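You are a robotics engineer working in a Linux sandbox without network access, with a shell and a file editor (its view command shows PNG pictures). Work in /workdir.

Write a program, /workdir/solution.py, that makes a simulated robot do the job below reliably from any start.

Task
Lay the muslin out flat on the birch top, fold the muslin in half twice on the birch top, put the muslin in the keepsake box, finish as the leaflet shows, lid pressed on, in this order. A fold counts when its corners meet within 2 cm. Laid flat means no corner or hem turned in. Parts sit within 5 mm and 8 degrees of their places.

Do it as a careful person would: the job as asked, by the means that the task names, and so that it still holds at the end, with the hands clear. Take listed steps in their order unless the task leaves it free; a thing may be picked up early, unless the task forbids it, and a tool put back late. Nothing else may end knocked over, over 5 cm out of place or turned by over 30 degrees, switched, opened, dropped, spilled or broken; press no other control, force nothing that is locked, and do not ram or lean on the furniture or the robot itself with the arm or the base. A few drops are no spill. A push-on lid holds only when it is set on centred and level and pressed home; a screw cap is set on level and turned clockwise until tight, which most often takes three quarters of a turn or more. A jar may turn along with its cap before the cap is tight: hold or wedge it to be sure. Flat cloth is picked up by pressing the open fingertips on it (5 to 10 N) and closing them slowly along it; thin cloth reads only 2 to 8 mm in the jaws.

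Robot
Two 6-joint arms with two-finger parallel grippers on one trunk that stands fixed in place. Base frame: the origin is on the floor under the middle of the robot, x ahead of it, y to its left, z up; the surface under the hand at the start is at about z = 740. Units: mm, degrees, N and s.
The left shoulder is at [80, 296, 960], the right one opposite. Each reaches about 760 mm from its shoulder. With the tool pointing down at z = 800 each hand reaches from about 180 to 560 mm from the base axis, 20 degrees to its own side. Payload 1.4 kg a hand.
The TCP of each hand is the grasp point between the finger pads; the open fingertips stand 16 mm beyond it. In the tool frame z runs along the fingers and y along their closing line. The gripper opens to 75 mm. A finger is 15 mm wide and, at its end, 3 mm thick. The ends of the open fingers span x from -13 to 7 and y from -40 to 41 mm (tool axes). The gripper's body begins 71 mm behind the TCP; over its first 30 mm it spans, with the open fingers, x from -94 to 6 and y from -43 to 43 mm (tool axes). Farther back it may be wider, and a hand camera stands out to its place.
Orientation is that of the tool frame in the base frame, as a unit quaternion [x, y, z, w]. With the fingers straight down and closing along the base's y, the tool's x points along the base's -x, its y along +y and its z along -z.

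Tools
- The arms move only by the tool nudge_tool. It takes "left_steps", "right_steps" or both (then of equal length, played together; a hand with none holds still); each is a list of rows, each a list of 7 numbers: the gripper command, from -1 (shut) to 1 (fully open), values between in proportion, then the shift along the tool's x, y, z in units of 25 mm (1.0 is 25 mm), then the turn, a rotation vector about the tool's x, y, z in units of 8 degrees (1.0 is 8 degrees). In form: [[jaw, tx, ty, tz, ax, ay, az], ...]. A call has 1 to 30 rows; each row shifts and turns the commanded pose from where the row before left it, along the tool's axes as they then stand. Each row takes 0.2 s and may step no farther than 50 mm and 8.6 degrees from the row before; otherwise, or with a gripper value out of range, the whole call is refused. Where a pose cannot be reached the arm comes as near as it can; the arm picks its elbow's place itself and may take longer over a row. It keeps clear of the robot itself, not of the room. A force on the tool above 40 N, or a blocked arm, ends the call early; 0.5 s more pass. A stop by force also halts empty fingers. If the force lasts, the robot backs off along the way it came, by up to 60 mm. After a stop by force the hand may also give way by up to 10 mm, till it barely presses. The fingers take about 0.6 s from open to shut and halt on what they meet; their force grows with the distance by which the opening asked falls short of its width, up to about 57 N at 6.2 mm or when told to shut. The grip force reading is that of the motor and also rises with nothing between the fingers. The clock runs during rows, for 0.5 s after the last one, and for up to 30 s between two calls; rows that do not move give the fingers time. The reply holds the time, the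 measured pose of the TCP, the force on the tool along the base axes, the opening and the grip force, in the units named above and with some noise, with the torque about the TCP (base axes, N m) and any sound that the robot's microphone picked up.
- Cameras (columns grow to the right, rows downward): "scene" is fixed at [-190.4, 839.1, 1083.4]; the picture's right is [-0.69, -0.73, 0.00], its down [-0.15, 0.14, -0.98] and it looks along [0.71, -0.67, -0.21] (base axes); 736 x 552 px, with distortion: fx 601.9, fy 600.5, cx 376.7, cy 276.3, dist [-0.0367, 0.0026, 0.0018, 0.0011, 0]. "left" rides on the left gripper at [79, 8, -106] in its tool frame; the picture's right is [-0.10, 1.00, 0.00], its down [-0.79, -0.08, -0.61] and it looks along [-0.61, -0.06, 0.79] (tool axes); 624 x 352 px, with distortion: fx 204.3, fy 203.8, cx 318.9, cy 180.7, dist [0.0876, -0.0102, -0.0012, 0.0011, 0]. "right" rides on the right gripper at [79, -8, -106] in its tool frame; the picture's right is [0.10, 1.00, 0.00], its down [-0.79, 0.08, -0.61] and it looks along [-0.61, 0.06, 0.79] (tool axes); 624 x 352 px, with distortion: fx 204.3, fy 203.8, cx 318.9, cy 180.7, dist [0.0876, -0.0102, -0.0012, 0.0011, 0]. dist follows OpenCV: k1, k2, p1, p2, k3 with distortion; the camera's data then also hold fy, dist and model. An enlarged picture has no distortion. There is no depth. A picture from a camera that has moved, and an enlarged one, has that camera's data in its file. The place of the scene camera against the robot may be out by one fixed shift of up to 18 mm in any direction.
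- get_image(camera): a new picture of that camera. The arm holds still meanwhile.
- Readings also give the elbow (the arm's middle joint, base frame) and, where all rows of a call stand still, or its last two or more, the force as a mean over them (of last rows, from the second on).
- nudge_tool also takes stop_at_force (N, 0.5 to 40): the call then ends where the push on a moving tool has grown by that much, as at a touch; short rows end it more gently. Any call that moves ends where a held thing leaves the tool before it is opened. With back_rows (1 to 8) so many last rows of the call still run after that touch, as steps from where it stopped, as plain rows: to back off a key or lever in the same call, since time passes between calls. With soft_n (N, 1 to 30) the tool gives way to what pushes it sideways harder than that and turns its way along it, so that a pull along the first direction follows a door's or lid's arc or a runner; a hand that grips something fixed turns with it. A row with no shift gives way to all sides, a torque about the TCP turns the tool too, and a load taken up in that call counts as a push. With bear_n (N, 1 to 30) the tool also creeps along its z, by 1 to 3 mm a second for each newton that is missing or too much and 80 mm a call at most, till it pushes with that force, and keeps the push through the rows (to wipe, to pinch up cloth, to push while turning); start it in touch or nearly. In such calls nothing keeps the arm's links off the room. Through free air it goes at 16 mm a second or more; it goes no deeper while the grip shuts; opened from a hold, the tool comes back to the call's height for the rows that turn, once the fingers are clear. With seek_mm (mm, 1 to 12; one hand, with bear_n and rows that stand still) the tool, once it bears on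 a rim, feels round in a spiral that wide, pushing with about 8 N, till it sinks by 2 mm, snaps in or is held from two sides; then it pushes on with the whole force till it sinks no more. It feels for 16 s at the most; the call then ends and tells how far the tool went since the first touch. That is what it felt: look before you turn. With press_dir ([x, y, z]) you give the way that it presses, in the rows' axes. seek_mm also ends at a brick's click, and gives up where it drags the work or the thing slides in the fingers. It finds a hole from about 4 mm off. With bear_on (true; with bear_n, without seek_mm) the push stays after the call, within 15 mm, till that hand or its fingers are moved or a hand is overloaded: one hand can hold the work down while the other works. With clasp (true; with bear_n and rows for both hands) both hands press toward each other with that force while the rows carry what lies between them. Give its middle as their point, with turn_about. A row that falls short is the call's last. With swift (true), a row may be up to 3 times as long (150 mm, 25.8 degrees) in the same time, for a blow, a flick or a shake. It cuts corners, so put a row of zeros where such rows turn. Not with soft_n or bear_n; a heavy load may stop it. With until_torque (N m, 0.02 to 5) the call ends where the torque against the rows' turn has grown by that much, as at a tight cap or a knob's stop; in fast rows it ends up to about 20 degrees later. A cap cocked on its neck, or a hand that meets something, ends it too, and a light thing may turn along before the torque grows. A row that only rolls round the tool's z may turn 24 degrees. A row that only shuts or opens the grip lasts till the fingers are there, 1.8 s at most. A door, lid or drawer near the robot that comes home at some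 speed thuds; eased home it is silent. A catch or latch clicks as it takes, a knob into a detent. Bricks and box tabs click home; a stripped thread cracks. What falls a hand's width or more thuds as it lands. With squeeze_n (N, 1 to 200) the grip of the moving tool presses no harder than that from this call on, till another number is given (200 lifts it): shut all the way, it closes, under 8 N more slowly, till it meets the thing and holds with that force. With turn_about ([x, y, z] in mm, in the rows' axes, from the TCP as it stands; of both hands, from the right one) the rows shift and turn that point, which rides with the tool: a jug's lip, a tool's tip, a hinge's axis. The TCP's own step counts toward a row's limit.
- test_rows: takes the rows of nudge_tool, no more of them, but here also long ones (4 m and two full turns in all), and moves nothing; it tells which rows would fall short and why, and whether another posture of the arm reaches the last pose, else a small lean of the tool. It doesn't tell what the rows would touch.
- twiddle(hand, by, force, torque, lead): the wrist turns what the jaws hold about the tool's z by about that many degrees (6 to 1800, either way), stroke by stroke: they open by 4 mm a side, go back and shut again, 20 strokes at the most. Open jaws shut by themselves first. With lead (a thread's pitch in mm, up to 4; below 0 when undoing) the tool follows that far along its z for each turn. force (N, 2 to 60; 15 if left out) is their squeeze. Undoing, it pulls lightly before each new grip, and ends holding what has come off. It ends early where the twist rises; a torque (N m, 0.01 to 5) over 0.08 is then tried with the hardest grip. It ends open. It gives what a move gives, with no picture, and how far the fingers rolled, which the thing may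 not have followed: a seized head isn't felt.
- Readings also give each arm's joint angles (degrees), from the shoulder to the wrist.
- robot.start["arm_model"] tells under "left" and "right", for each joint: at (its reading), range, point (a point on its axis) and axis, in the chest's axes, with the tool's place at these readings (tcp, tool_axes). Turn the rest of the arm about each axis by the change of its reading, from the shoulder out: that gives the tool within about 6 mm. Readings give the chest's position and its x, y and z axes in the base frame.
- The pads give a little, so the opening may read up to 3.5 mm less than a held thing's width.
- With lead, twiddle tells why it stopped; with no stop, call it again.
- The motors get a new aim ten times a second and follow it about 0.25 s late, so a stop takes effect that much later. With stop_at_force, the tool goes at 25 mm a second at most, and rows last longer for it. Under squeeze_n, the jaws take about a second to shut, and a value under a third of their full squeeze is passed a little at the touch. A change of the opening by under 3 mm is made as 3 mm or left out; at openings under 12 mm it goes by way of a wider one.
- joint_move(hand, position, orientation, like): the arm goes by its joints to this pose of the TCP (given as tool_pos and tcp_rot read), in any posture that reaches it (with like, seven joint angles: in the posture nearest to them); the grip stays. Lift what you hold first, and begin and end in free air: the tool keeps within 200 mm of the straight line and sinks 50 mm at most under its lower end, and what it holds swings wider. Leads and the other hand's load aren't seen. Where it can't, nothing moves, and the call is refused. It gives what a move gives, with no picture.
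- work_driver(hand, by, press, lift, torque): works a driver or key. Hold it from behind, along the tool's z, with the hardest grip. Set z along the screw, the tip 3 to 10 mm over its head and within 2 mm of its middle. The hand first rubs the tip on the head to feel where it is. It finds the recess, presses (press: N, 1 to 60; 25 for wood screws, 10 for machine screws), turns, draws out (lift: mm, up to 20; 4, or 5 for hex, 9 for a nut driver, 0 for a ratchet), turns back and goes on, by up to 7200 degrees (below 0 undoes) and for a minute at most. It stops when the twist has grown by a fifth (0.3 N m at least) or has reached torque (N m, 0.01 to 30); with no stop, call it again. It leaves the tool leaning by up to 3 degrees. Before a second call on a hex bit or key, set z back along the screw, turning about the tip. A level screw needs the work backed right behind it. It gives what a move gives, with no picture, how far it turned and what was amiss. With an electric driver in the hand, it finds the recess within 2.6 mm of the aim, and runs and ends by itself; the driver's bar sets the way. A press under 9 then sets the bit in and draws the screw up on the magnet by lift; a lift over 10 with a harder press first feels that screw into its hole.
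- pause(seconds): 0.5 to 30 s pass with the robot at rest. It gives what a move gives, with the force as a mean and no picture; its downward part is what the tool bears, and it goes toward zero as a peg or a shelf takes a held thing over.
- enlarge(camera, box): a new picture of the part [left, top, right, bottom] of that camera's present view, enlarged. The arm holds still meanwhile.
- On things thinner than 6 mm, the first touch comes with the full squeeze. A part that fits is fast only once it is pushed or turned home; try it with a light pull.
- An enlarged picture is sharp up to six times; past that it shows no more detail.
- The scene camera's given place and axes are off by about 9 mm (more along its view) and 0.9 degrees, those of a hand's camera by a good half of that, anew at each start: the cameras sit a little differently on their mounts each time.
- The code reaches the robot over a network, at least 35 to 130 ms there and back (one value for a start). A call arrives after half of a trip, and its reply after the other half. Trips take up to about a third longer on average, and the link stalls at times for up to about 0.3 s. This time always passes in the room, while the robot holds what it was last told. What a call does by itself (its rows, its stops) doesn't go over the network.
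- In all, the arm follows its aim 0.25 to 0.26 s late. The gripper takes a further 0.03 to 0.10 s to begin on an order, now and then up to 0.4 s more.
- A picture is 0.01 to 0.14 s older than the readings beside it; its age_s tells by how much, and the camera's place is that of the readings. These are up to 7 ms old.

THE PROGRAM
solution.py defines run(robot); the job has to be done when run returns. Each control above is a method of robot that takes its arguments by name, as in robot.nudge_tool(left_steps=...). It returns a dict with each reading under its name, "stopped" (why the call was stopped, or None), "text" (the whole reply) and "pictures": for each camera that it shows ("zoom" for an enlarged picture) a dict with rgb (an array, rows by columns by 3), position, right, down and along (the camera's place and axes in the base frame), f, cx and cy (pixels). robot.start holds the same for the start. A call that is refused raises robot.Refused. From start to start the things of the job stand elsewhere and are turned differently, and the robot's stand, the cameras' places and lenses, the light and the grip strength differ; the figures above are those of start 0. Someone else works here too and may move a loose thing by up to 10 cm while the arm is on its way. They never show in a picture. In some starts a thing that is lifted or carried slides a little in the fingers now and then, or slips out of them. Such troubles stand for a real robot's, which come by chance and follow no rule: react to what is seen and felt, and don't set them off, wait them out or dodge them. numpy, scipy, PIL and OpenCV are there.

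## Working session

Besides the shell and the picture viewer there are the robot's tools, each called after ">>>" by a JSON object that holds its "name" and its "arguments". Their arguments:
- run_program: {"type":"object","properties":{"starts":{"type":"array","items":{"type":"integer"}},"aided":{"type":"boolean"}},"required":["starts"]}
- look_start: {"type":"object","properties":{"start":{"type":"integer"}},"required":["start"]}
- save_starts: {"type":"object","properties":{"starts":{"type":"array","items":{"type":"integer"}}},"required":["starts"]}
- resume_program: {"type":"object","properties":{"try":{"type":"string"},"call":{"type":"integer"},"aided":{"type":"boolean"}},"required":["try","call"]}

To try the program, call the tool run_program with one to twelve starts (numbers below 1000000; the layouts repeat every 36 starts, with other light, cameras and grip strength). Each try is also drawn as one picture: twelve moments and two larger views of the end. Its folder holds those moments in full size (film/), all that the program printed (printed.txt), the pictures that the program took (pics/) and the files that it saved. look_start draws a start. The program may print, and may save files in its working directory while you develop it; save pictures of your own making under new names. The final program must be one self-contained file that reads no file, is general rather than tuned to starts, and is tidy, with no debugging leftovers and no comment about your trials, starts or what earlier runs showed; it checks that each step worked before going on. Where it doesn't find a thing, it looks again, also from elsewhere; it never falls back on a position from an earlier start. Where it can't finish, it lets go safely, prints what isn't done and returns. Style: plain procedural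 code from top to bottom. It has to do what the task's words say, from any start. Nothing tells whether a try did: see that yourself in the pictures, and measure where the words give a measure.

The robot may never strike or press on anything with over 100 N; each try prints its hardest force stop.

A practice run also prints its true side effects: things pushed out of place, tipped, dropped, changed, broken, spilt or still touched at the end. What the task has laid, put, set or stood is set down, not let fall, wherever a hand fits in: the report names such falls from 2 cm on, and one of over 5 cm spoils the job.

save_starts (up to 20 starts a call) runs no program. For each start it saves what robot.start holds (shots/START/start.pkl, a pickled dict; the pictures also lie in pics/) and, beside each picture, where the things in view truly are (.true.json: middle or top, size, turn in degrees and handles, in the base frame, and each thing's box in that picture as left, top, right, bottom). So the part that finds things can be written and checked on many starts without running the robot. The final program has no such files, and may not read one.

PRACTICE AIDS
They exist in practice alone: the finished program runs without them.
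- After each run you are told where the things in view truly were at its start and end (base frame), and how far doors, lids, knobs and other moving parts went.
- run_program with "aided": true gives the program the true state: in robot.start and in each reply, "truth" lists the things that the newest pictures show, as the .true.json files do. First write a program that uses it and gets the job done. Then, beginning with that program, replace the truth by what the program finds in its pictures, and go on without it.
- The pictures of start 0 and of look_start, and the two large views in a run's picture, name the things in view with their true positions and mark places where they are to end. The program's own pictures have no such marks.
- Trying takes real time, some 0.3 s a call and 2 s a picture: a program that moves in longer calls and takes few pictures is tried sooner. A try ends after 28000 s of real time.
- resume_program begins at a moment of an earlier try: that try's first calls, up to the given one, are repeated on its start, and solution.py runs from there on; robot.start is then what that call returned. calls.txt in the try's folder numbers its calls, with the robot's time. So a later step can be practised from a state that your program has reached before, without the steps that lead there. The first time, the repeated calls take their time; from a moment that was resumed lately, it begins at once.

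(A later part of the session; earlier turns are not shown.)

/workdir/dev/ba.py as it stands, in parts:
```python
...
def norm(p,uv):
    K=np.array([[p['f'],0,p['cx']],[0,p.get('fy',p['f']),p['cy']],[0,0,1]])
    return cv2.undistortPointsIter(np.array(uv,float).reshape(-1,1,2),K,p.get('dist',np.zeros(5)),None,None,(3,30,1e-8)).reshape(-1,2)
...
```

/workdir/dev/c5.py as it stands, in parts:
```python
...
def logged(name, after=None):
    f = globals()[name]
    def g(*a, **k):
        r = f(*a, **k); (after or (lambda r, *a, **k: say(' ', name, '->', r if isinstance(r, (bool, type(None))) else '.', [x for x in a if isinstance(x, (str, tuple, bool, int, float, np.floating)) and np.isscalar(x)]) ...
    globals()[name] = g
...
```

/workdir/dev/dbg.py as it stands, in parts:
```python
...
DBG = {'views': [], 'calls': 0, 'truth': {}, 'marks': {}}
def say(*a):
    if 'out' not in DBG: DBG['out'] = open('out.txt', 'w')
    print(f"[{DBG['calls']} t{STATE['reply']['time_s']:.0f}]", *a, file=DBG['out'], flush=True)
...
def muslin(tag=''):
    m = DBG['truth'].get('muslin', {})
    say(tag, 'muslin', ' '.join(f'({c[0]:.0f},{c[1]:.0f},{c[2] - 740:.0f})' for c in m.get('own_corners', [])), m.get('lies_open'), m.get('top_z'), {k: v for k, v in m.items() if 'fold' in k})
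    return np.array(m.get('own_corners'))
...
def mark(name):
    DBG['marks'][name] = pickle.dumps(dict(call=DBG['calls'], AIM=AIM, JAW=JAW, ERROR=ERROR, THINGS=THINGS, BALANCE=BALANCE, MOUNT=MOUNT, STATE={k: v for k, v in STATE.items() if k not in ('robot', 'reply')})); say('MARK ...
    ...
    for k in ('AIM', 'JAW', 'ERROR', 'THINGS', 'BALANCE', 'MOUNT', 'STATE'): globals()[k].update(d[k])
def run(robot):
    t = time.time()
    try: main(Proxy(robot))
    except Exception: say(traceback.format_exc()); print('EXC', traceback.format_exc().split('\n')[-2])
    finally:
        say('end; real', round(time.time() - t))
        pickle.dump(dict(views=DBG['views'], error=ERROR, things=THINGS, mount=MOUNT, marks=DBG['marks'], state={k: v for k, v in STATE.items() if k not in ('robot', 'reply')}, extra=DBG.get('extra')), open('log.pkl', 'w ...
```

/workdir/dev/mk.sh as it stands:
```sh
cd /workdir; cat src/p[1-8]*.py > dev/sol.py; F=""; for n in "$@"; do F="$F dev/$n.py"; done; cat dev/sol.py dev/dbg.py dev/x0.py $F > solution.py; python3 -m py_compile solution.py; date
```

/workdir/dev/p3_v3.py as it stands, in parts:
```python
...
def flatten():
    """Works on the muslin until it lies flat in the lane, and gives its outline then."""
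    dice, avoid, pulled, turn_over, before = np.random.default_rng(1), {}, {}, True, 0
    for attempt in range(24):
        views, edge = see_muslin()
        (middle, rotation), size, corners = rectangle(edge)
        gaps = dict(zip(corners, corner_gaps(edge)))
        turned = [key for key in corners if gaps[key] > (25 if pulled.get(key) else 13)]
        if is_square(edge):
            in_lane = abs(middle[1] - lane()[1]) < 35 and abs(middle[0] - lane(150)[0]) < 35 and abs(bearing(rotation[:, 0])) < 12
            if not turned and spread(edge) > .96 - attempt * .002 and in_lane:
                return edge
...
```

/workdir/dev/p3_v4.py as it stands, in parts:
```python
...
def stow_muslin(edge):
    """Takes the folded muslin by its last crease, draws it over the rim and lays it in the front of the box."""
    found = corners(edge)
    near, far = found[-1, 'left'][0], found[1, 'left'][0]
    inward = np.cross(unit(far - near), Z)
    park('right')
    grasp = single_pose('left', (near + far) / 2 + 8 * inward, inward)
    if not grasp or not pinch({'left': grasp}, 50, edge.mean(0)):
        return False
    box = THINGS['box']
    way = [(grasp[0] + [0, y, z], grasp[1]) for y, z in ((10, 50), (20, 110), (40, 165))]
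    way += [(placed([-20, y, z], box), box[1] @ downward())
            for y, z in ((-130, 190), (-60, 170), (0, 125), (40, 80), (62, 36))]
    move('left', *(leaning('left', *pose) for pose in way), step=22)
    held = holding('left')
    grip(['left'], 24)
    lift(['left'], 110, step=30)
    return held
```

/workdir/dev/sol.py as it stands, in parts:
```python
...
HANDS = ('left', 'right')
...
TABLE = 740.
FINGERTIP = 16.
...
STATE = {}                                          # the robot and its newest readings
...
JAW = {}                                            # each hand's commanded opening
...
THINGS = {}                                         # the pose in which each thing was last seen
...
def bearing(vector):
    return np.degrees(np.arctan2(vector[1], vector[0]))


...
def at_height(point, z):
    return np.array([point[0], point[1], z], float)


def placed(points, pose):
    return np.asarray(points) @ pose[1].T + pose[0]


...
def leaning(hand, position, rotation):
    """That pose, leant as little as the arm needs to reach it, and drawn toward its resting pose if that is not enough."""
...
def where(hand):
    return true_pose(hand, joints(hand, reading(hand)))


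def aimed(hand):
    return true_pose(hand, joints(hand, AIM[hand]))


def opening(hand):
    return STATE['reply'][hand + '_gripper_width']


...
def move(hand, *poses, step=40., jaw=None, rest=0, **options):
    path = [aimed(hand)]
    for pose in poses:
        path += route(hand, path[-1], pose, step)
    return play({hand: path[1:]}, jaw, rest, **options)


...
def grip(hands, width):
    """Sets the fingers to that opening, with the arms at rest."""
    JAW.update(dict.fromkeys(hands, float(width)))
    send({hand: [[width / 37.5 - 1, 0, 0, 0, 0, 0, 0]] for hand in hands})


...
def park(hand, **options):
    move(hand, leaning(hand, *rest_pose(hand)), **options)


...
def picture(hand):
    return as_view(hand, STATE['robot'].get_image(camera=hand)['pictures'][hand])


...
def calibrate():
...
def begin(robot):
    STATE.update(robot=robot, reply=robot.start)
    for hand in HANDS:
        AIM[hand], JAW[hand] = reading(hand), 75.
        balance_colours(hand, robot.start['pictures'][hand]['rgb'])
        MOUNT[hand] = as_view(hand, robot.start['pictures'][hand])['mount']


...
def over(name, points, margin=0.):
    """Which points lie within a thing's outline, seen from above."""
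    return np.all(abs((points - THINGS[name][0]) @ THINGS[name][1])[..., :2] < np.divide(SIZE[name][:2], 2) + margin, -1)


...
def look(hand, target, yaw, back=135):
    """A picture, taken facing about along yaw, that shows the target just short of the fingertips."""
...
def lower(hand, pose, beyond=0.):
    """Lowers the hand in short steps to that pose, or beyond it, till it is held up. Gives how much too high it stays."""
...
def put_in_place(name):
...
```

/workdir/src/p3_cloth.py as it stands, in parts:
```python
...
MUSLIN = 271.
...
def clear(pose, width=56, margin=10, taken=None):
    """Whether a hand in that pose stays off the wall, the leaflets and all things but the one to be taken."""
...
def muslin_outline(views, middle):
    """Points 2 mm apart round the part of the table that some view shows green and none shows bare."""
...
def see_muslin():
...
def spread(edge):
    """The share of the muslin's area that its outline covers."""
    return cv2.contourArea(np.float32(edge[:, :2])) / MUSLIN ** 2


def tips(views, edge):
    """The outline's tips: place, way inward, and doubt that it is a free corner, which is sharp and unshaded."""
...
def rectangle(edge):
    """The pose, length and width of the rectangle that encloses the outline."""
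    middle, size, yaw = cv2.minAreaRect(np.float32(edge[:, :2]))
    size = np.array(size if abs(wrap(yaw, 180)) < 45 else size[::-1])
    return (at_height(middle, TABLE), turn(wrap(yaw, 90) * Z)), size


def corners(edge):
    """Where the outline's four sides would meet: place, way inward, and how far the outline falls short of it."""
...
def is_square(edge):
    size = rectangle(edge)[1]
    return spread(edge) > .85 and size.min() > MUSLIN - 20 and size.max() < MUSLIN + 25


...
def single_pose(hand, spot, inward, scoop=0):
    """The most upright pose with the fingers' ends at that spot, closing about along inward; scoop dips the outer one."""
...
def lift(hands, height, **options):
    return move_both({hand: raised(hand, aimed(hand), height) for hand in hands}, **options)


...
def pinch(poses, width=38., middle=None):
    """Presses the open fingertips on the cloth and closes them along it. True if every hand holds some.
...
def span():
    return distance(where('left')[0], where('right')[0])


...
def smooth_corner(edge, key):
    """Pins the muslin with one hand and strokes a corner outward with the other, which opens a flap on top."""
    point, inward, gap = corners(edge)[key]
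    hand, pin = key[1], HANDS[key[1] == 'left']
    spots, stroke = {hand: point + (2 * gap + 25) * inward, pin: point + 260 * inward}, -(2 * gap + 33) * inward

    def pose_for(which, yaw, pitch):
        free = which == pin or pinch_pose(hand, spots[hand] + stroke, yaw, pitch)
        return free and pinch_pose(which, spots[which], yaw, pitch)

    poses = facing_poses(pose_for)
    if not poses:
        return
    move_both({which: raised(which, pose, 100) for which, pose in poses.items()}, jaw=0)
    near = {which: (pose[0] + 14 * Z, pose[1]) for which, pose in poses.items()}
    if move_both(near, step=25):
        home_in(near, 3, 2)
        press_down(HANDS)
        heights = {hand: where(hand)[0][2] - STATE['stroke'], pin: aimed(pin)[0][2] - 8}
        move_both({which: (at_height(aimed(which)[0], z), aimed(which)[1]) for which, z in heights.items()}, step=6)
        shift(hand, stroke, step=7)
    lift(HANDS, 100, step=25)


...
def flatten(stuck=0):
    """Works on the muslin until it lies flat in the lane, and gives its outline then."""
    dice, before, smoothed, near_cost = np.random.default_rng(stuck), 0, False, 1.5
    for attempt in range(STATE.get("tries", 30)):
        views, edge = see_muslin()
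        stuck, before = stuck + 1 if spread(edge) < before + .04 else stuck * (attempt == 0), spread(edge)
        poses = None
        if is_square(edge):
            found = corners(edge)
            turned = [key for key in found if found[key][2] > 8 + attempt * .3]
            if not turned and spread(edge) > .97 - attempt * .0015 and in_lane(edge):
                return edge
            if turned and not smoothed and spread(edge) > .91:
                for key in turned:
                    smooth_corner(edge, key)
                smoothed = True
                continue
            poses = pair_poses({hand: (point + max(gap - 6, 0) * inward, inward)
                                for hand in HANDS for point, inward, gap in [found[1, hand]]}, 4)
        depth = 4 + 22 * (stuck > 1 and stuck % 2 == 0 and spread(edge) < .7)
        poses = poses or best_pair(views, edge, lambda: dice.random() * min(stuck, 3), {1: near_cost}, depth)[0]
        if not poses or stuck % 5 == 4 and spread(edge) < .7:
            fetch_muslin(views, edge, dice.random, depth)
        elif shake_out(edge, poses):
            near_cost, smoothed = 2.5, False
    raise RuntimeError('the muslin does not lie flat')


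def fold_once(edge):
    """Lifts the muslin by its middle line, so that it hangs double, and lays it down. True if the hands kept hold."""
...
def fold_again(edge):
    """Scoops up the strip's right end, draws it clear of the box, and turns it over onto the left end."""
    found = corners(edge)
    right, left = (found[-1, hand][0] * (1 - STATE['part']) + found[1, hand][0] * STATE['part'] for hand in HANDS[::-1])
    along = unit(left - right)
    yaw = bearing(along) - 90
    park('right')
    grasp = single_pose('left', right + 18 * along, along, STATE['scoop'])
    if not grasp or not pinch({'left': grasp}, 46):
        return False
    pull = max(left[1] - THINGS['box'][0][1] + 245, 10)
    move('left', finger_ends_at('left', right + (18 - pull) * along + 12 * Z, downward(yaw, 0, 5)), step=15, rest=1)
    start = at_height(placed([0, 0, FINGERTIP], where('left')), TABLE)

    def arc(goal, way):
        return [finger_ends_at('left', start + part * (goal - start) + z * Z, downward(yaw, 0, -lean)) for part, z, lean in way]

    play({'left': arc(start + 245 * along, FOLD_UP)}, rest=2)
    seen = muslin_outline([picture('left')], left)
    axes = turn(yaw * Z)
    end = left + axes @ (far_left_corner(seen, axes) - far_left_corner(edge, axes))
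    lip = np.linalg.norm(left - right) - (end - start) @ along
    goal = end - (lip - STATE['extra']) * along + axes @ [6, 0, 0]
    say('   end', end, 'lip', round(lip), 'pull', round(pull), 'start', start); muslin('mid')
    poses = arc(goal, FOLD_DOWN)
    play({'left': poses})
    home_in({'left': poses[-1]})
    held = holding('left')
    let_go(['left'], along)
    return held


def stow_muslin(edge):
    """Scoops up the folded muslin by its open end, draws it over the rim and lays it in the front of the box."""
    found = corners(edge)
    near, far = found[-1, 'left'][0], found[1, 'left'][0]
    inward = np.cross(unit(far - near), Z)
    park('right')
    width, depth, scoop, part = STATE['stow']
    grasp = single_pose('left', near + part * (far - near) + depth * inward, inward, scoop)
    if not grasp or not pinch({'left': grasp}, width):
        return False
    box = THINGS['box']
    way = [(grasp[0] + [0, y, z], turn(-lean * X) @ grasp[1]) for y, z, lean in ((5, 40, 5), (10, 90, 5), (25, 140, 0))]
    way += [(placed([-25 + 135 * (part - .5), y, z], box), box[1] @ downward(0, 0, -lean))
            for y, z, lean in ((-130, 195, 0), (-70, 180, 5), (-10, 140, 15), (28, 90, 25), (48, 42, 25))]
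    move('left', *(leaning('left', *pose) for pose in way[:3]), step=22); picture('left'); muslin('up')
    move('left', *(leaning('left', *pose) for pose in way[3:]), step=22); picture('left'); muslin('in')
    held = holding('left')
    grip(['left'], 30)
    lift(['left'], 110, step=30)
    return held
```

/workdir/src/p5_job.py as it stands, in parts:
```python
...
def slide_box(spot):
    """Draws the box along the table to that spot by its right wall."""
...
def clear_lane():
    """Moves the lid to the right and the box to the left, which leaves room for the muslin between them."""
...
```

```bash
cd /workdir; ls dev | tr '\n' ' '
```

```text
a.png b.png b.sh ba.py ba0.pkl ba2.py ba22.pkl ba26.pkl ba29.pkl c1.py c2.py c3.py c4.py c5.py cals.py dbg.py design.py e1.py e10.py e11.py e12.py e13.py e14.py e15.py e16.py e17.py e18.py e19.py e2.py e20.py e21.py e22.py e23.py e24.py e25.py e26.py e27.py e28.py e29.py e3.py e30.py e31.py e32.py e33.py e4.py e40.py e41.py e42.py e5.py e6.py e7.py e8.py e9.py fit0.pkl fit0.py fit22.pkl fit26.pkl fit29.pkl kin.py lib0.py lib1.py m_left.png m_right.png m_scene.png mk.sh mkcal.py mont.py off.py p3_old.py p3_v3.py p3_v4.py p3_v5.py q res.py rs.sh sol.py st1.py st2.py st3.py t1.py t10.py t11.py t12.py t13.py t14.py t15.py t16.py t17.py t18.py t19.py t2.py t3.py t30.py t31.py t4.py t40.py t41.py t42.py t43.py t44.py t45.py t46.py t47.py t48.py t49.py t5.py t50.py t51.py t6.py t7.py t8.py t9.py tab.py tips.npy v.py vall.py vl2.py vl3.py vlook.py vm.py vp.py vz.py x0.py x1.py x1old.py x2.py x3.py x4.py x9.py zooms26.pkl 
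```

```bash
cd /workdir/dev; python3 st3.py 43; cat vl2.py vl3.py; cat e33.py; cat res.py
```

```text
0 (4 1 46) 0:.21 s-1 L 1:.61 s-1 L 2:.87 s-1 L 3:.98 g[7,5,4,7] FLAT F 4:.51 g[3,3,4,5] once [269 273   9   7 270 274.] F 5:.27 g[1,11,2,10] twice [22 20 55  2 50 50.] F stowed [47 56 82 11 37 34.]
5 (0 -1 54) 0:.21 s-1 x l 1:.22 s-1 L 2:.62 s-1 !R !R L 3:.58 s-1 L 4:.95 g[7,15,3,9] Sn> 5:.9 g[5,1,8,5] L 6:.95 g[7,6,7,7] FLAT F 7:.5 g[3,5,5,5] once [269 276   6  22 263 271.] F 8:.24 g[2,15,-2,6] twice [47 51 19 23 29 38.] F stowed [85 52 27 34 60 31.]
8 (4 -1 54) 0:.22 s-1 L 1:.71 s-1 L 2:.74 s-1 L 3:.9 g[23,21,13,5] Sn< Sn> Sf< 4:.92 g[13,-5,2,5] x l 5:.93 g[19,-3,3,6] L 6:.84 s-1 L 7:.91 g[4,4,4,-1] L 8:.89 g[15,4,7,6] L 9:.92 g[5,5,2,2] L 10:.87 s-1 L 11:.89 g[5,6,3,1] L 12:.87 s-1 L 13:.94 g[7,3,12,7] Sf< 14:.94 g[6,7,-2,4] FLAT F 15:.48 g[8,11,4,4] once [274 277  18  14 264 266.] F 16:.24 g[1,11,8,11] twice [ 33  81  25  50  53 101.] F stowed [ 75 109  17  50  92 125.]
14 (0 1 46) 0:.22 s-1 x l 1:.22 s-1 x l 2:.22 s-1 L 3:.67 s-1 L 4:.97 g[14,3,4,5] Sn< 5:.93 g[0,2,2,9] L 6:.97 g[5,7,4,1] FLAT x f 7:.91 g[4,8,6,7] x f 8:.86 g[4,10,4,10] F 9:.49 g[7,5,20,3] once [ 37 277 262 256 248  52.] F 10:.26 g[5,18,10,-1] twice [53 71 36 45 19 54.] F stowed [70 45 29 59 42 38.]
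15 (4 1 62) 0:.24 s-1 x l 1:.26 s-1 L 2:.43 s-1 L 3:.41 s-1 !R L 4:.69 s-1 L 5:.75 s-1 L 6:.96 g[10,4,13,10] Sn< !R Sf> Sf> !R Sf> Sf> !? Sf< Sf> 7:.91 g[3,-0,9,15] L 8:.94 g[4,8,2,6] FLAT F 9:.5 g[1,6,6,5] once [ 14 280 265 273 258  28.] F 10:.26 g[4,11,5,9] twice [24 20 33 13 33 36.] F stowed [21  4 39 24 41 36.]
22 (0 1 62) 0:.23 s-1 L 1:.54 s1 L 2:.71 s-1 !S L 3:.97 g[2,9,14,5] Sn> Sf< 4:.93 g[-0,-3,13,4] L 5:.89 g[5,-1,-1,1] L 6:.81 s-1 L 7:.89 s-1 L 8:.86 s-1 L 9:.96 g[10,3,3,7] FLAT F 10:.51 g[4,4,3,5] once [268 274   8  10 270 275.] F 11:.26 g[-1,11,3,6] twice [23 27 18 18 17 15.] F stowed [41 24 41 18 35 28.]
26 !R (0 -1 46) 0:.21 s-1 x l 1:.24 s-1 x l 2:.25 s-1 L 3:.4 s-1 x l 4:.43 s-1 x l 5:.47 s-1 L 6:.49 s-1 L 7:.74 s-1 L 8:.8 s-1 L 9:.74 s-1 L 10:.68 s-1 L 11:.75 s-1 L 12:.76 s-1 L 13:.8 s-1 L 14:.76 s-1 L 15:.7 s-1 L flatten(); say('FLAT'); mark('flat'); muslin does not muslin does not
29 (4 -1 62) 0:.24 s1 L 1:.55 s1 L 2:.8 s-1 L 3:.84 g[2,4,4,5] L 4:.96 g[9,2,0,26] Sf> 5:.96 g[10,1,-0,25] L 6:.81 s-1 L 7:.96 g[13,1,0,27] Sn< Sf> 8:.92 g[3,-3,-1,29] L 9:.86 g[0,7,2,0] x l 10:.86 g[5,8,3,3] L 11:.96 g[15,-1,0,26] Sn< Sf> 12:.92 g[-4,-3,0,31] L 13:.95 g[3,27,2,-1] Sn> 14:.91 g[2,7,7,-3] L 15:.95 g[9,-1,-0,3] FLAT F 16:.51 g[1,22,4,2] once [ 25 282 261 266 244  24.] F 17:.26 g[13,5,11,17] twice [10 30 29 34 30  9.] F stowed [15 54 12 47 24 55.]
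31 (4 1 54) 0:.23 s-1 L 1:.9 g[-23,,6,,9,,7] Sf< 2:.94 g[-0,8,-3,4] L 3:.96 g[11,14,5,4] Sn< !R !R Sn> 4:.9 g[-4,9,0,11] L 5:.96 g[17,8,4,11] Sn< Sf> 6:.94 g[7,2,1,11] L 7:.85 s-1 L 8:.98 g[15,3,3,11] Sn< Sf> 9:.94 g[8,0,1,7] FLAT x f 10:.93 g[10,9,2,9] F 11:.51 g[6,2,4,8] once [270 268  11   5 271 269.] F 12:.26 g[2,5,-3,16] twice [19 13 42  8 25 31.] F stowed [15 14 34  3 23 26.]
33 (4 -1 46) 0:.27 s-1 L 1:.6 s1 L 2:.61 s1 L 3:.59 s-1 x l 4:.58 s1 L 5:.42 s-1 fetch_muslin -> None 6:.31 s-1 L 7:.67 s1 L 8:.68 s1 L 9:.67 s1 L 10:.75 s-1 L 11:.89 g[10,-4,8,15] Sf> 12:.89 g[9,-4,8,15] s-1 L 13:.86 s-1 L 14:.87 g[7,5,3,10] s1 L 15:.82 s1 L flatten(); say('FLAT'); mark('flat'); muslin does not muslin does not
from off import *
# vl2.py RUN s:k,s:k,... N [size]   enlarged top views of single looks, both cameras
ims=[]; N=int(sys.argv[3]); S=int(sys.argv[4]) if len(sys.argv)>4 else 340
for sk in sys.argv[2].split(','):
    s,k=map(int,sk.split(':')); r=f'../runs/{int(sys.argv[1]):03d}_start{s}'; V=load(r); O=[v for v in V if 'see_muslin' in v['tag']]
    m=O[2*k+1]['truth']['muslin']; mid=np.array(m['centre']); st=S/680
    a,b=(top(v,mid,(S,S),745,st) for v in O[2*k:2*k+2]); ya=camera(O[2*k])[0][1]; 
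    im=np.where(((a.max(2)>70)&((np.arange(681)[None]<340)|(b.max(2)<70)))[...,None],a,b).copy()
    im=np.clip((im.astype(float)-60)*1.5,0,255).astype(np.uint8)
    px=lambda p:(int(340-(p[1]-mid[1])/st),int(340-(p[0]-mid[0])/st))
    for j,c in enumerate(m['own_corners']): cv2.circle(im,px(c),3,(0,0,255),-1); cv2.putText(im,f'{j}/{c[2]-740:.0f}',px(c),0,.7,(0,0,255),2)
    cv2.putText(im,f"{s}.{k} {m.get('lies_open')}",(4,32),0,1.2,(0,255,255),3); ims.append(im)
cv2.imwrite('a.png',mont(ims,N,1380//N))
from off import *
# vl3.py RUN s:a:b,s:a:b N   sequence of looks, with the pinch places
import re
ims=[]; N=int(sys.argv[3])
for sk in sys.argv[2].split(','):
    s,A,B=map(int,sk.split(':')); r=f'../runs/{int(sys.argv[1]):03d}_start{s}'; V=load(r); O=[v for v in V if 'see_muslin' in v['tag']]
    STATE.update(pickle.load(open(r+'/log.pkl','rb'))['state']); mid=lane(170); P={}; n=-1
    for l in open(r+'/out.txt'):
        if ' look ' in l and 'muslin' in l: n=int(l.split('look ')[1].split()[0])
        if '  pinch ' in l: P[n]=('True' in l,[[float(x) for x in m] for m in re.findall(r'array\(\[ *(-?[\d.]+), *(-?[\d.]+), *[\d.]+\]\), (-?\d+)',l)])
    for k in range(A,min(B,len(O)//2)):
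        m=O[2*k+1]['truth']['muslin']; a,b=(top(v,mid,(480,480),743) for v in O[2*k:2*k+2])
        im=np.where(((a.max(2)>70)&((np.arange(481)[None]<240)|(b.max(2)<70)))[...,None],a,b).copy(); im=np.clip((im.astype(float)-40)*1.3,0,255).astype(np.uint8)
        px=lambda p:(int(240-(p[1]-mid[1])),int(240-(p[0]-mid[0])))
        for j,c in enumerate(m['own_corners']): cv2.circle(im,px(c),4,(0,0,255),-1); cv2.putText(im,f'{j}',px(c),0,1,(0,0,255),2)
        ok,ps=P.get(k,(0,[]))
        for x,y,w in ps: cv2.line(im,px(np.array([x,y,0])+19*heading(w+90)),px(np.array([x,y,0])-19*heading(w+90)),(255,0,0) if ok else (255,0,255),4)
        cv2.putText(im,f"{s}.{k} {m.get('lies_open')}",(4,470),0,1.2,(0,255,255),3); ims.append(im)
cv2.imwrite("a.png",mont(ims,N,1380//N))
def main(robot):
    restore(robot, BLOB); v = variant([(8, .44, (46, 18, 9, .5)), (8, .4, (46, 18, 12, .62)), (8, .44, (54, 22, 9, .62)), (8, .4, (46, 18, 7, .5))]); say('variant', v); STATE.update(folding=1, scoop=v[0], extra=3, part=v[1], stow=v[2])
    picture('left'); park('right'); slide_box(THINGS['box'][0] + 50 * Y); views, edge = see_muslin(); meet('start')
    fold_again(edge); views, edge = see_muslin(); meet('twice'); mark('twice')
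    stow_muslin(edge)
    move('left', leaning('left', placed([0, 0, 200], THINGS['box']), downward(0, 15)), jaw=75, rest=2); zoom_at('left', placed([-20, 0, 10], THINGS['box']), 130); meet('stowed'); mark('stowed'); say(T('keepsake box'))
import pickle,sys,re
# res.py RUN_startN [MARK] | res.py RUN_startN:MARK RUN_startN:MARK ...
M=lambda r:pickle.load(open(f'/workdir/runs/{r}/log.pkl','rb'))['marks']
A=sys.argv[1:]
if len(A)==2 and ':' not in A[0]: A=[':'.join(A)]
if ':' not in A[0]: print({k:pickle.loads(v)['call'] for k,v in M(A[0]).items()}); sys.exit()
out={}
for a in A:
    r,m=a.split(':'); b=M(r)[m]; t=int(re.findall(r' t(\d+)\] MARK '+m+r'\n',open(f'/workdir/runs/{r}/out.txt').read())[-1])
    assert all(abs(t-u)>0 for u in out),'same time'; out[t]=b; print(a,'call',pickle.loads(b)['call'],'t',t)
open('/workdir/dev/x9.py','w').write(f'BLOB = {out!r}\n_restore = restore\ndef restore(robot, blobs):\n    b = blobs[min(blobs, key=lambda t: abs(t - robot.start["time_s"]))]; DBG["calls"] = pickle.loads(b)["call"]; _restore(robot, b)\n')
```

```bash
cd /workdir; cp src/p3_cloth.py dev/p3_v6.py; python3 - <<'E'
import re
p='src/p3_cloth.py'; s=open(p).read()
s=s.replace("- STATE['stroke']","- 2")
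s=s.replace("right, left = (found[-1, hand][0] * (1 - STATE['part']) + found[1, hand][0] * STATE['part'] for hand in HANDS[::-1])","right, left = (.55 * found[-1, hand][0] + .45 * found[1, hand][0] for hand in HANDS[::-1])")
s=s.replace("along, STATE['scoop'])","along, 8)").replace("(lip - STATE['extra'])","(lip - 11)")
s=s.replace("""    width, depth, scoop, part = STATE['stow']
    grasp = single_pose('left', near + part * (far - near) + depth * inward, inward, scoop)
    if not grasp or not pinch({'left': grasp}, width):""","""    grasp = single_pose('left', near + .6 * (far - near) + 18 * inward, inward, 12)
    if not grasp or not pinch({'left': grasp}, 46):""")
s=s.replace("placed([-25 + 135 * (part - .5), y, z], box)","placed([-12, y, z], box)").replace("(28, 90, 25), (48, 42, 25)","(22, 90, 25), (40, 42, 25)")
s=s.replace("""    move('left', *(leaning('left', *pose) for pose in way[:3]), step=22); picture('left'); muslin('up')
    move('left', *(leaning('left', *pose) for pose in way[3:]), step=22); picture('left'); muslin('in')
""","""    move('left', *(leaning('left', *pose) for pose in way), step=22)
""")
s=s.replace("""    say('   end', end, 'lip', round(lip), 'pull', round(pull), 'start', start); muslin('mid')
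""","")
s=s.replace('range(STATE.get("tries", 30))','range(24)')
open(p,'w').write(s)
E
cat >> src/p5_job.py <<'E'


def folded(edge, folds):
    """Whether the outline is that of the muslin folded in half so many times, with its corners together."""
    size = np.array([MUSLIN / 2, MUSLIN / folds])
    excess = rectangle(edge)[1] - size
    return np.all((excess > -20) & (excess < 22)) and spread(edge) > .4 / folds


def stowed():
    """Whether the muslin is seen to lie within the box."""
    views = [look('left', placed([-20, 0, 10], THINGS['box']), yaw, 190) for yaw in (-25, 15)]
    edge = muslin_outline(views, THINGS['box'][0])
    return edge is not None and np.all(over('box', edge, 8))


def pack_muslin():
    """Lays the muslin flat, folds it twice and puts it in the box. A step that spoils it sends it back to the start."""
    for _ in range(3):
        edge = flatten()
        fold_once(edge)
        edge = see_muslin()[1]
        for _ in range(3):
            if folded(edge, 1):
                fold_again(edge)
                edge = see_muslin()[1]
        for _ in range(3):
            if folded(edge, 2):
                if stow_muslin(edge) and stowed():
                    return
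                edge = see_muslin()[1]
    raise RuntimeError('the muslin could not be folded and put in the box')


def withdraw():
    """Sets down whatever a hand holds, and takes both hands clear."""
    for hand in HANDS:
        if JAW[hand] == 0 and opening(hand) > 8:
            lower(hand, (at_height(where(hand)[0], TABLE + FINGERTIP), where(hand)[1]))
        grip([hand], 75)
        lift([hand], 100)
        park(hand)


def run(robot):
    to_do = ['muslin', 'tray', 'tin', 'brick', 'lid']
    begin(robot)
    try:
        calibrate()
        STATE['home'] = THINGS['box']
        clear_lane()
        pack_muslin()
        to_do.remove('muslin')
        park('right')
        slide_box(STATE['home'][0])
        while to_do:
            put_in_place(to_do[0])
            to_do.pop(0)
        print('Done: the muslin is folded, the box is packed and its lid is pressed on.')
    except (RuntimeError, robot.Refused) as trouble:
        print(f'Stopped, because {trouble}. Not in place: {", ".join(to_do) or "the box"}.')
        withdraw()
E
sed -i 's/^def run(robot):$/_run = run\ndef run(robot):/' dev/dbg.py
cat > dev/c6.py <<'E'
def _seen(r):
    views, edge = r; STATE['n'] = STATE.get('n', -1) + 1; muslin('look %d' % STATE['n']); mark('look%d' % STATE['n'])
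    try: g = ('gaps', np.array([c[2] for c in corners(edge).values()]).round(), 'off')
    except Exception: g = ()
    say('   area %.2f' % spread(edge), 'size', rectangle(edge)[1], *(g if is_square(edge) or folded(edge, 1) or folded(edge, 2) else ('tips', [(t[0][:2].round().astype(int).tolist(), round(float(t[2]), 1)) for t in tips(views, edge)])))
    if DBG.get('meet'): meet(DBG.pop('meet'))
def grips(): return [(opening(h), STATE['reply'][h + '_grip_force']) for h in HANDS]
def meet(tag):
    if 'muslin' not in DBG['truth']: return
    C = np.array(DBG['truth']['muslin']['own_corners']); D = np.linalg.norm(C[:, None] - C, axis=-1); say('MEET', tag, D[np.triu_indices(4, 1)].round())
logged('see_muslin', _seen)
logged('pinch', lambda r, p, *a, **k: say('  pinch', r, grips(), *[(q[0].round(), round(bearing(-q[1][:, 0])), round(np.degrees(np.arccos(-q[1][2, 2])))) for q in p.values()]))
logged('hang', lambda r, *a: (say('  span %.0f' % span(), grips())))
logged('best_pair', lambda r, *a: say('  side', r[1]))
logged('flatten', lambda r, *a: (say('FLAT'), mark('flat')))
logged('fold_once', lambda r, *a: (say('  fold_once ->', r), DBG.update(meet='once')))
logged('fold_again', lambda r, *a: (say('  fold_again ->', r), DBG.update(meet='twice')))
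logged('stowed', lambda r, *a: (say('  stowed ->', r), muslin('in'), meet('stowed'), mark('stowed')))
logged('clear_lane', lambda r: mark('lane'))
logged('put_in_place', lambda r, name: (mark(name), say('DONE', name)))
for n in ('shake_out', 'fetch_muslin', 'stow_muslin'): logged(n)
logged('smooth_corner', lambda r, e, key: say('  smooth_corner ->', key))
logged('press_down', lambda r, hands: say('   pressed', [(round(where(h)[0][2] - 756), round(aimed(h)[0][2] - where(h)[0][2])) for h in hands]))
E
cat > dev/e50.py <<'E'
def main(robot): _run(robot)
E
bash dev/mk.sh x1 c5 c6 e50
```

```text
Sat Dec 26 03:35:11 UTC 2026
```

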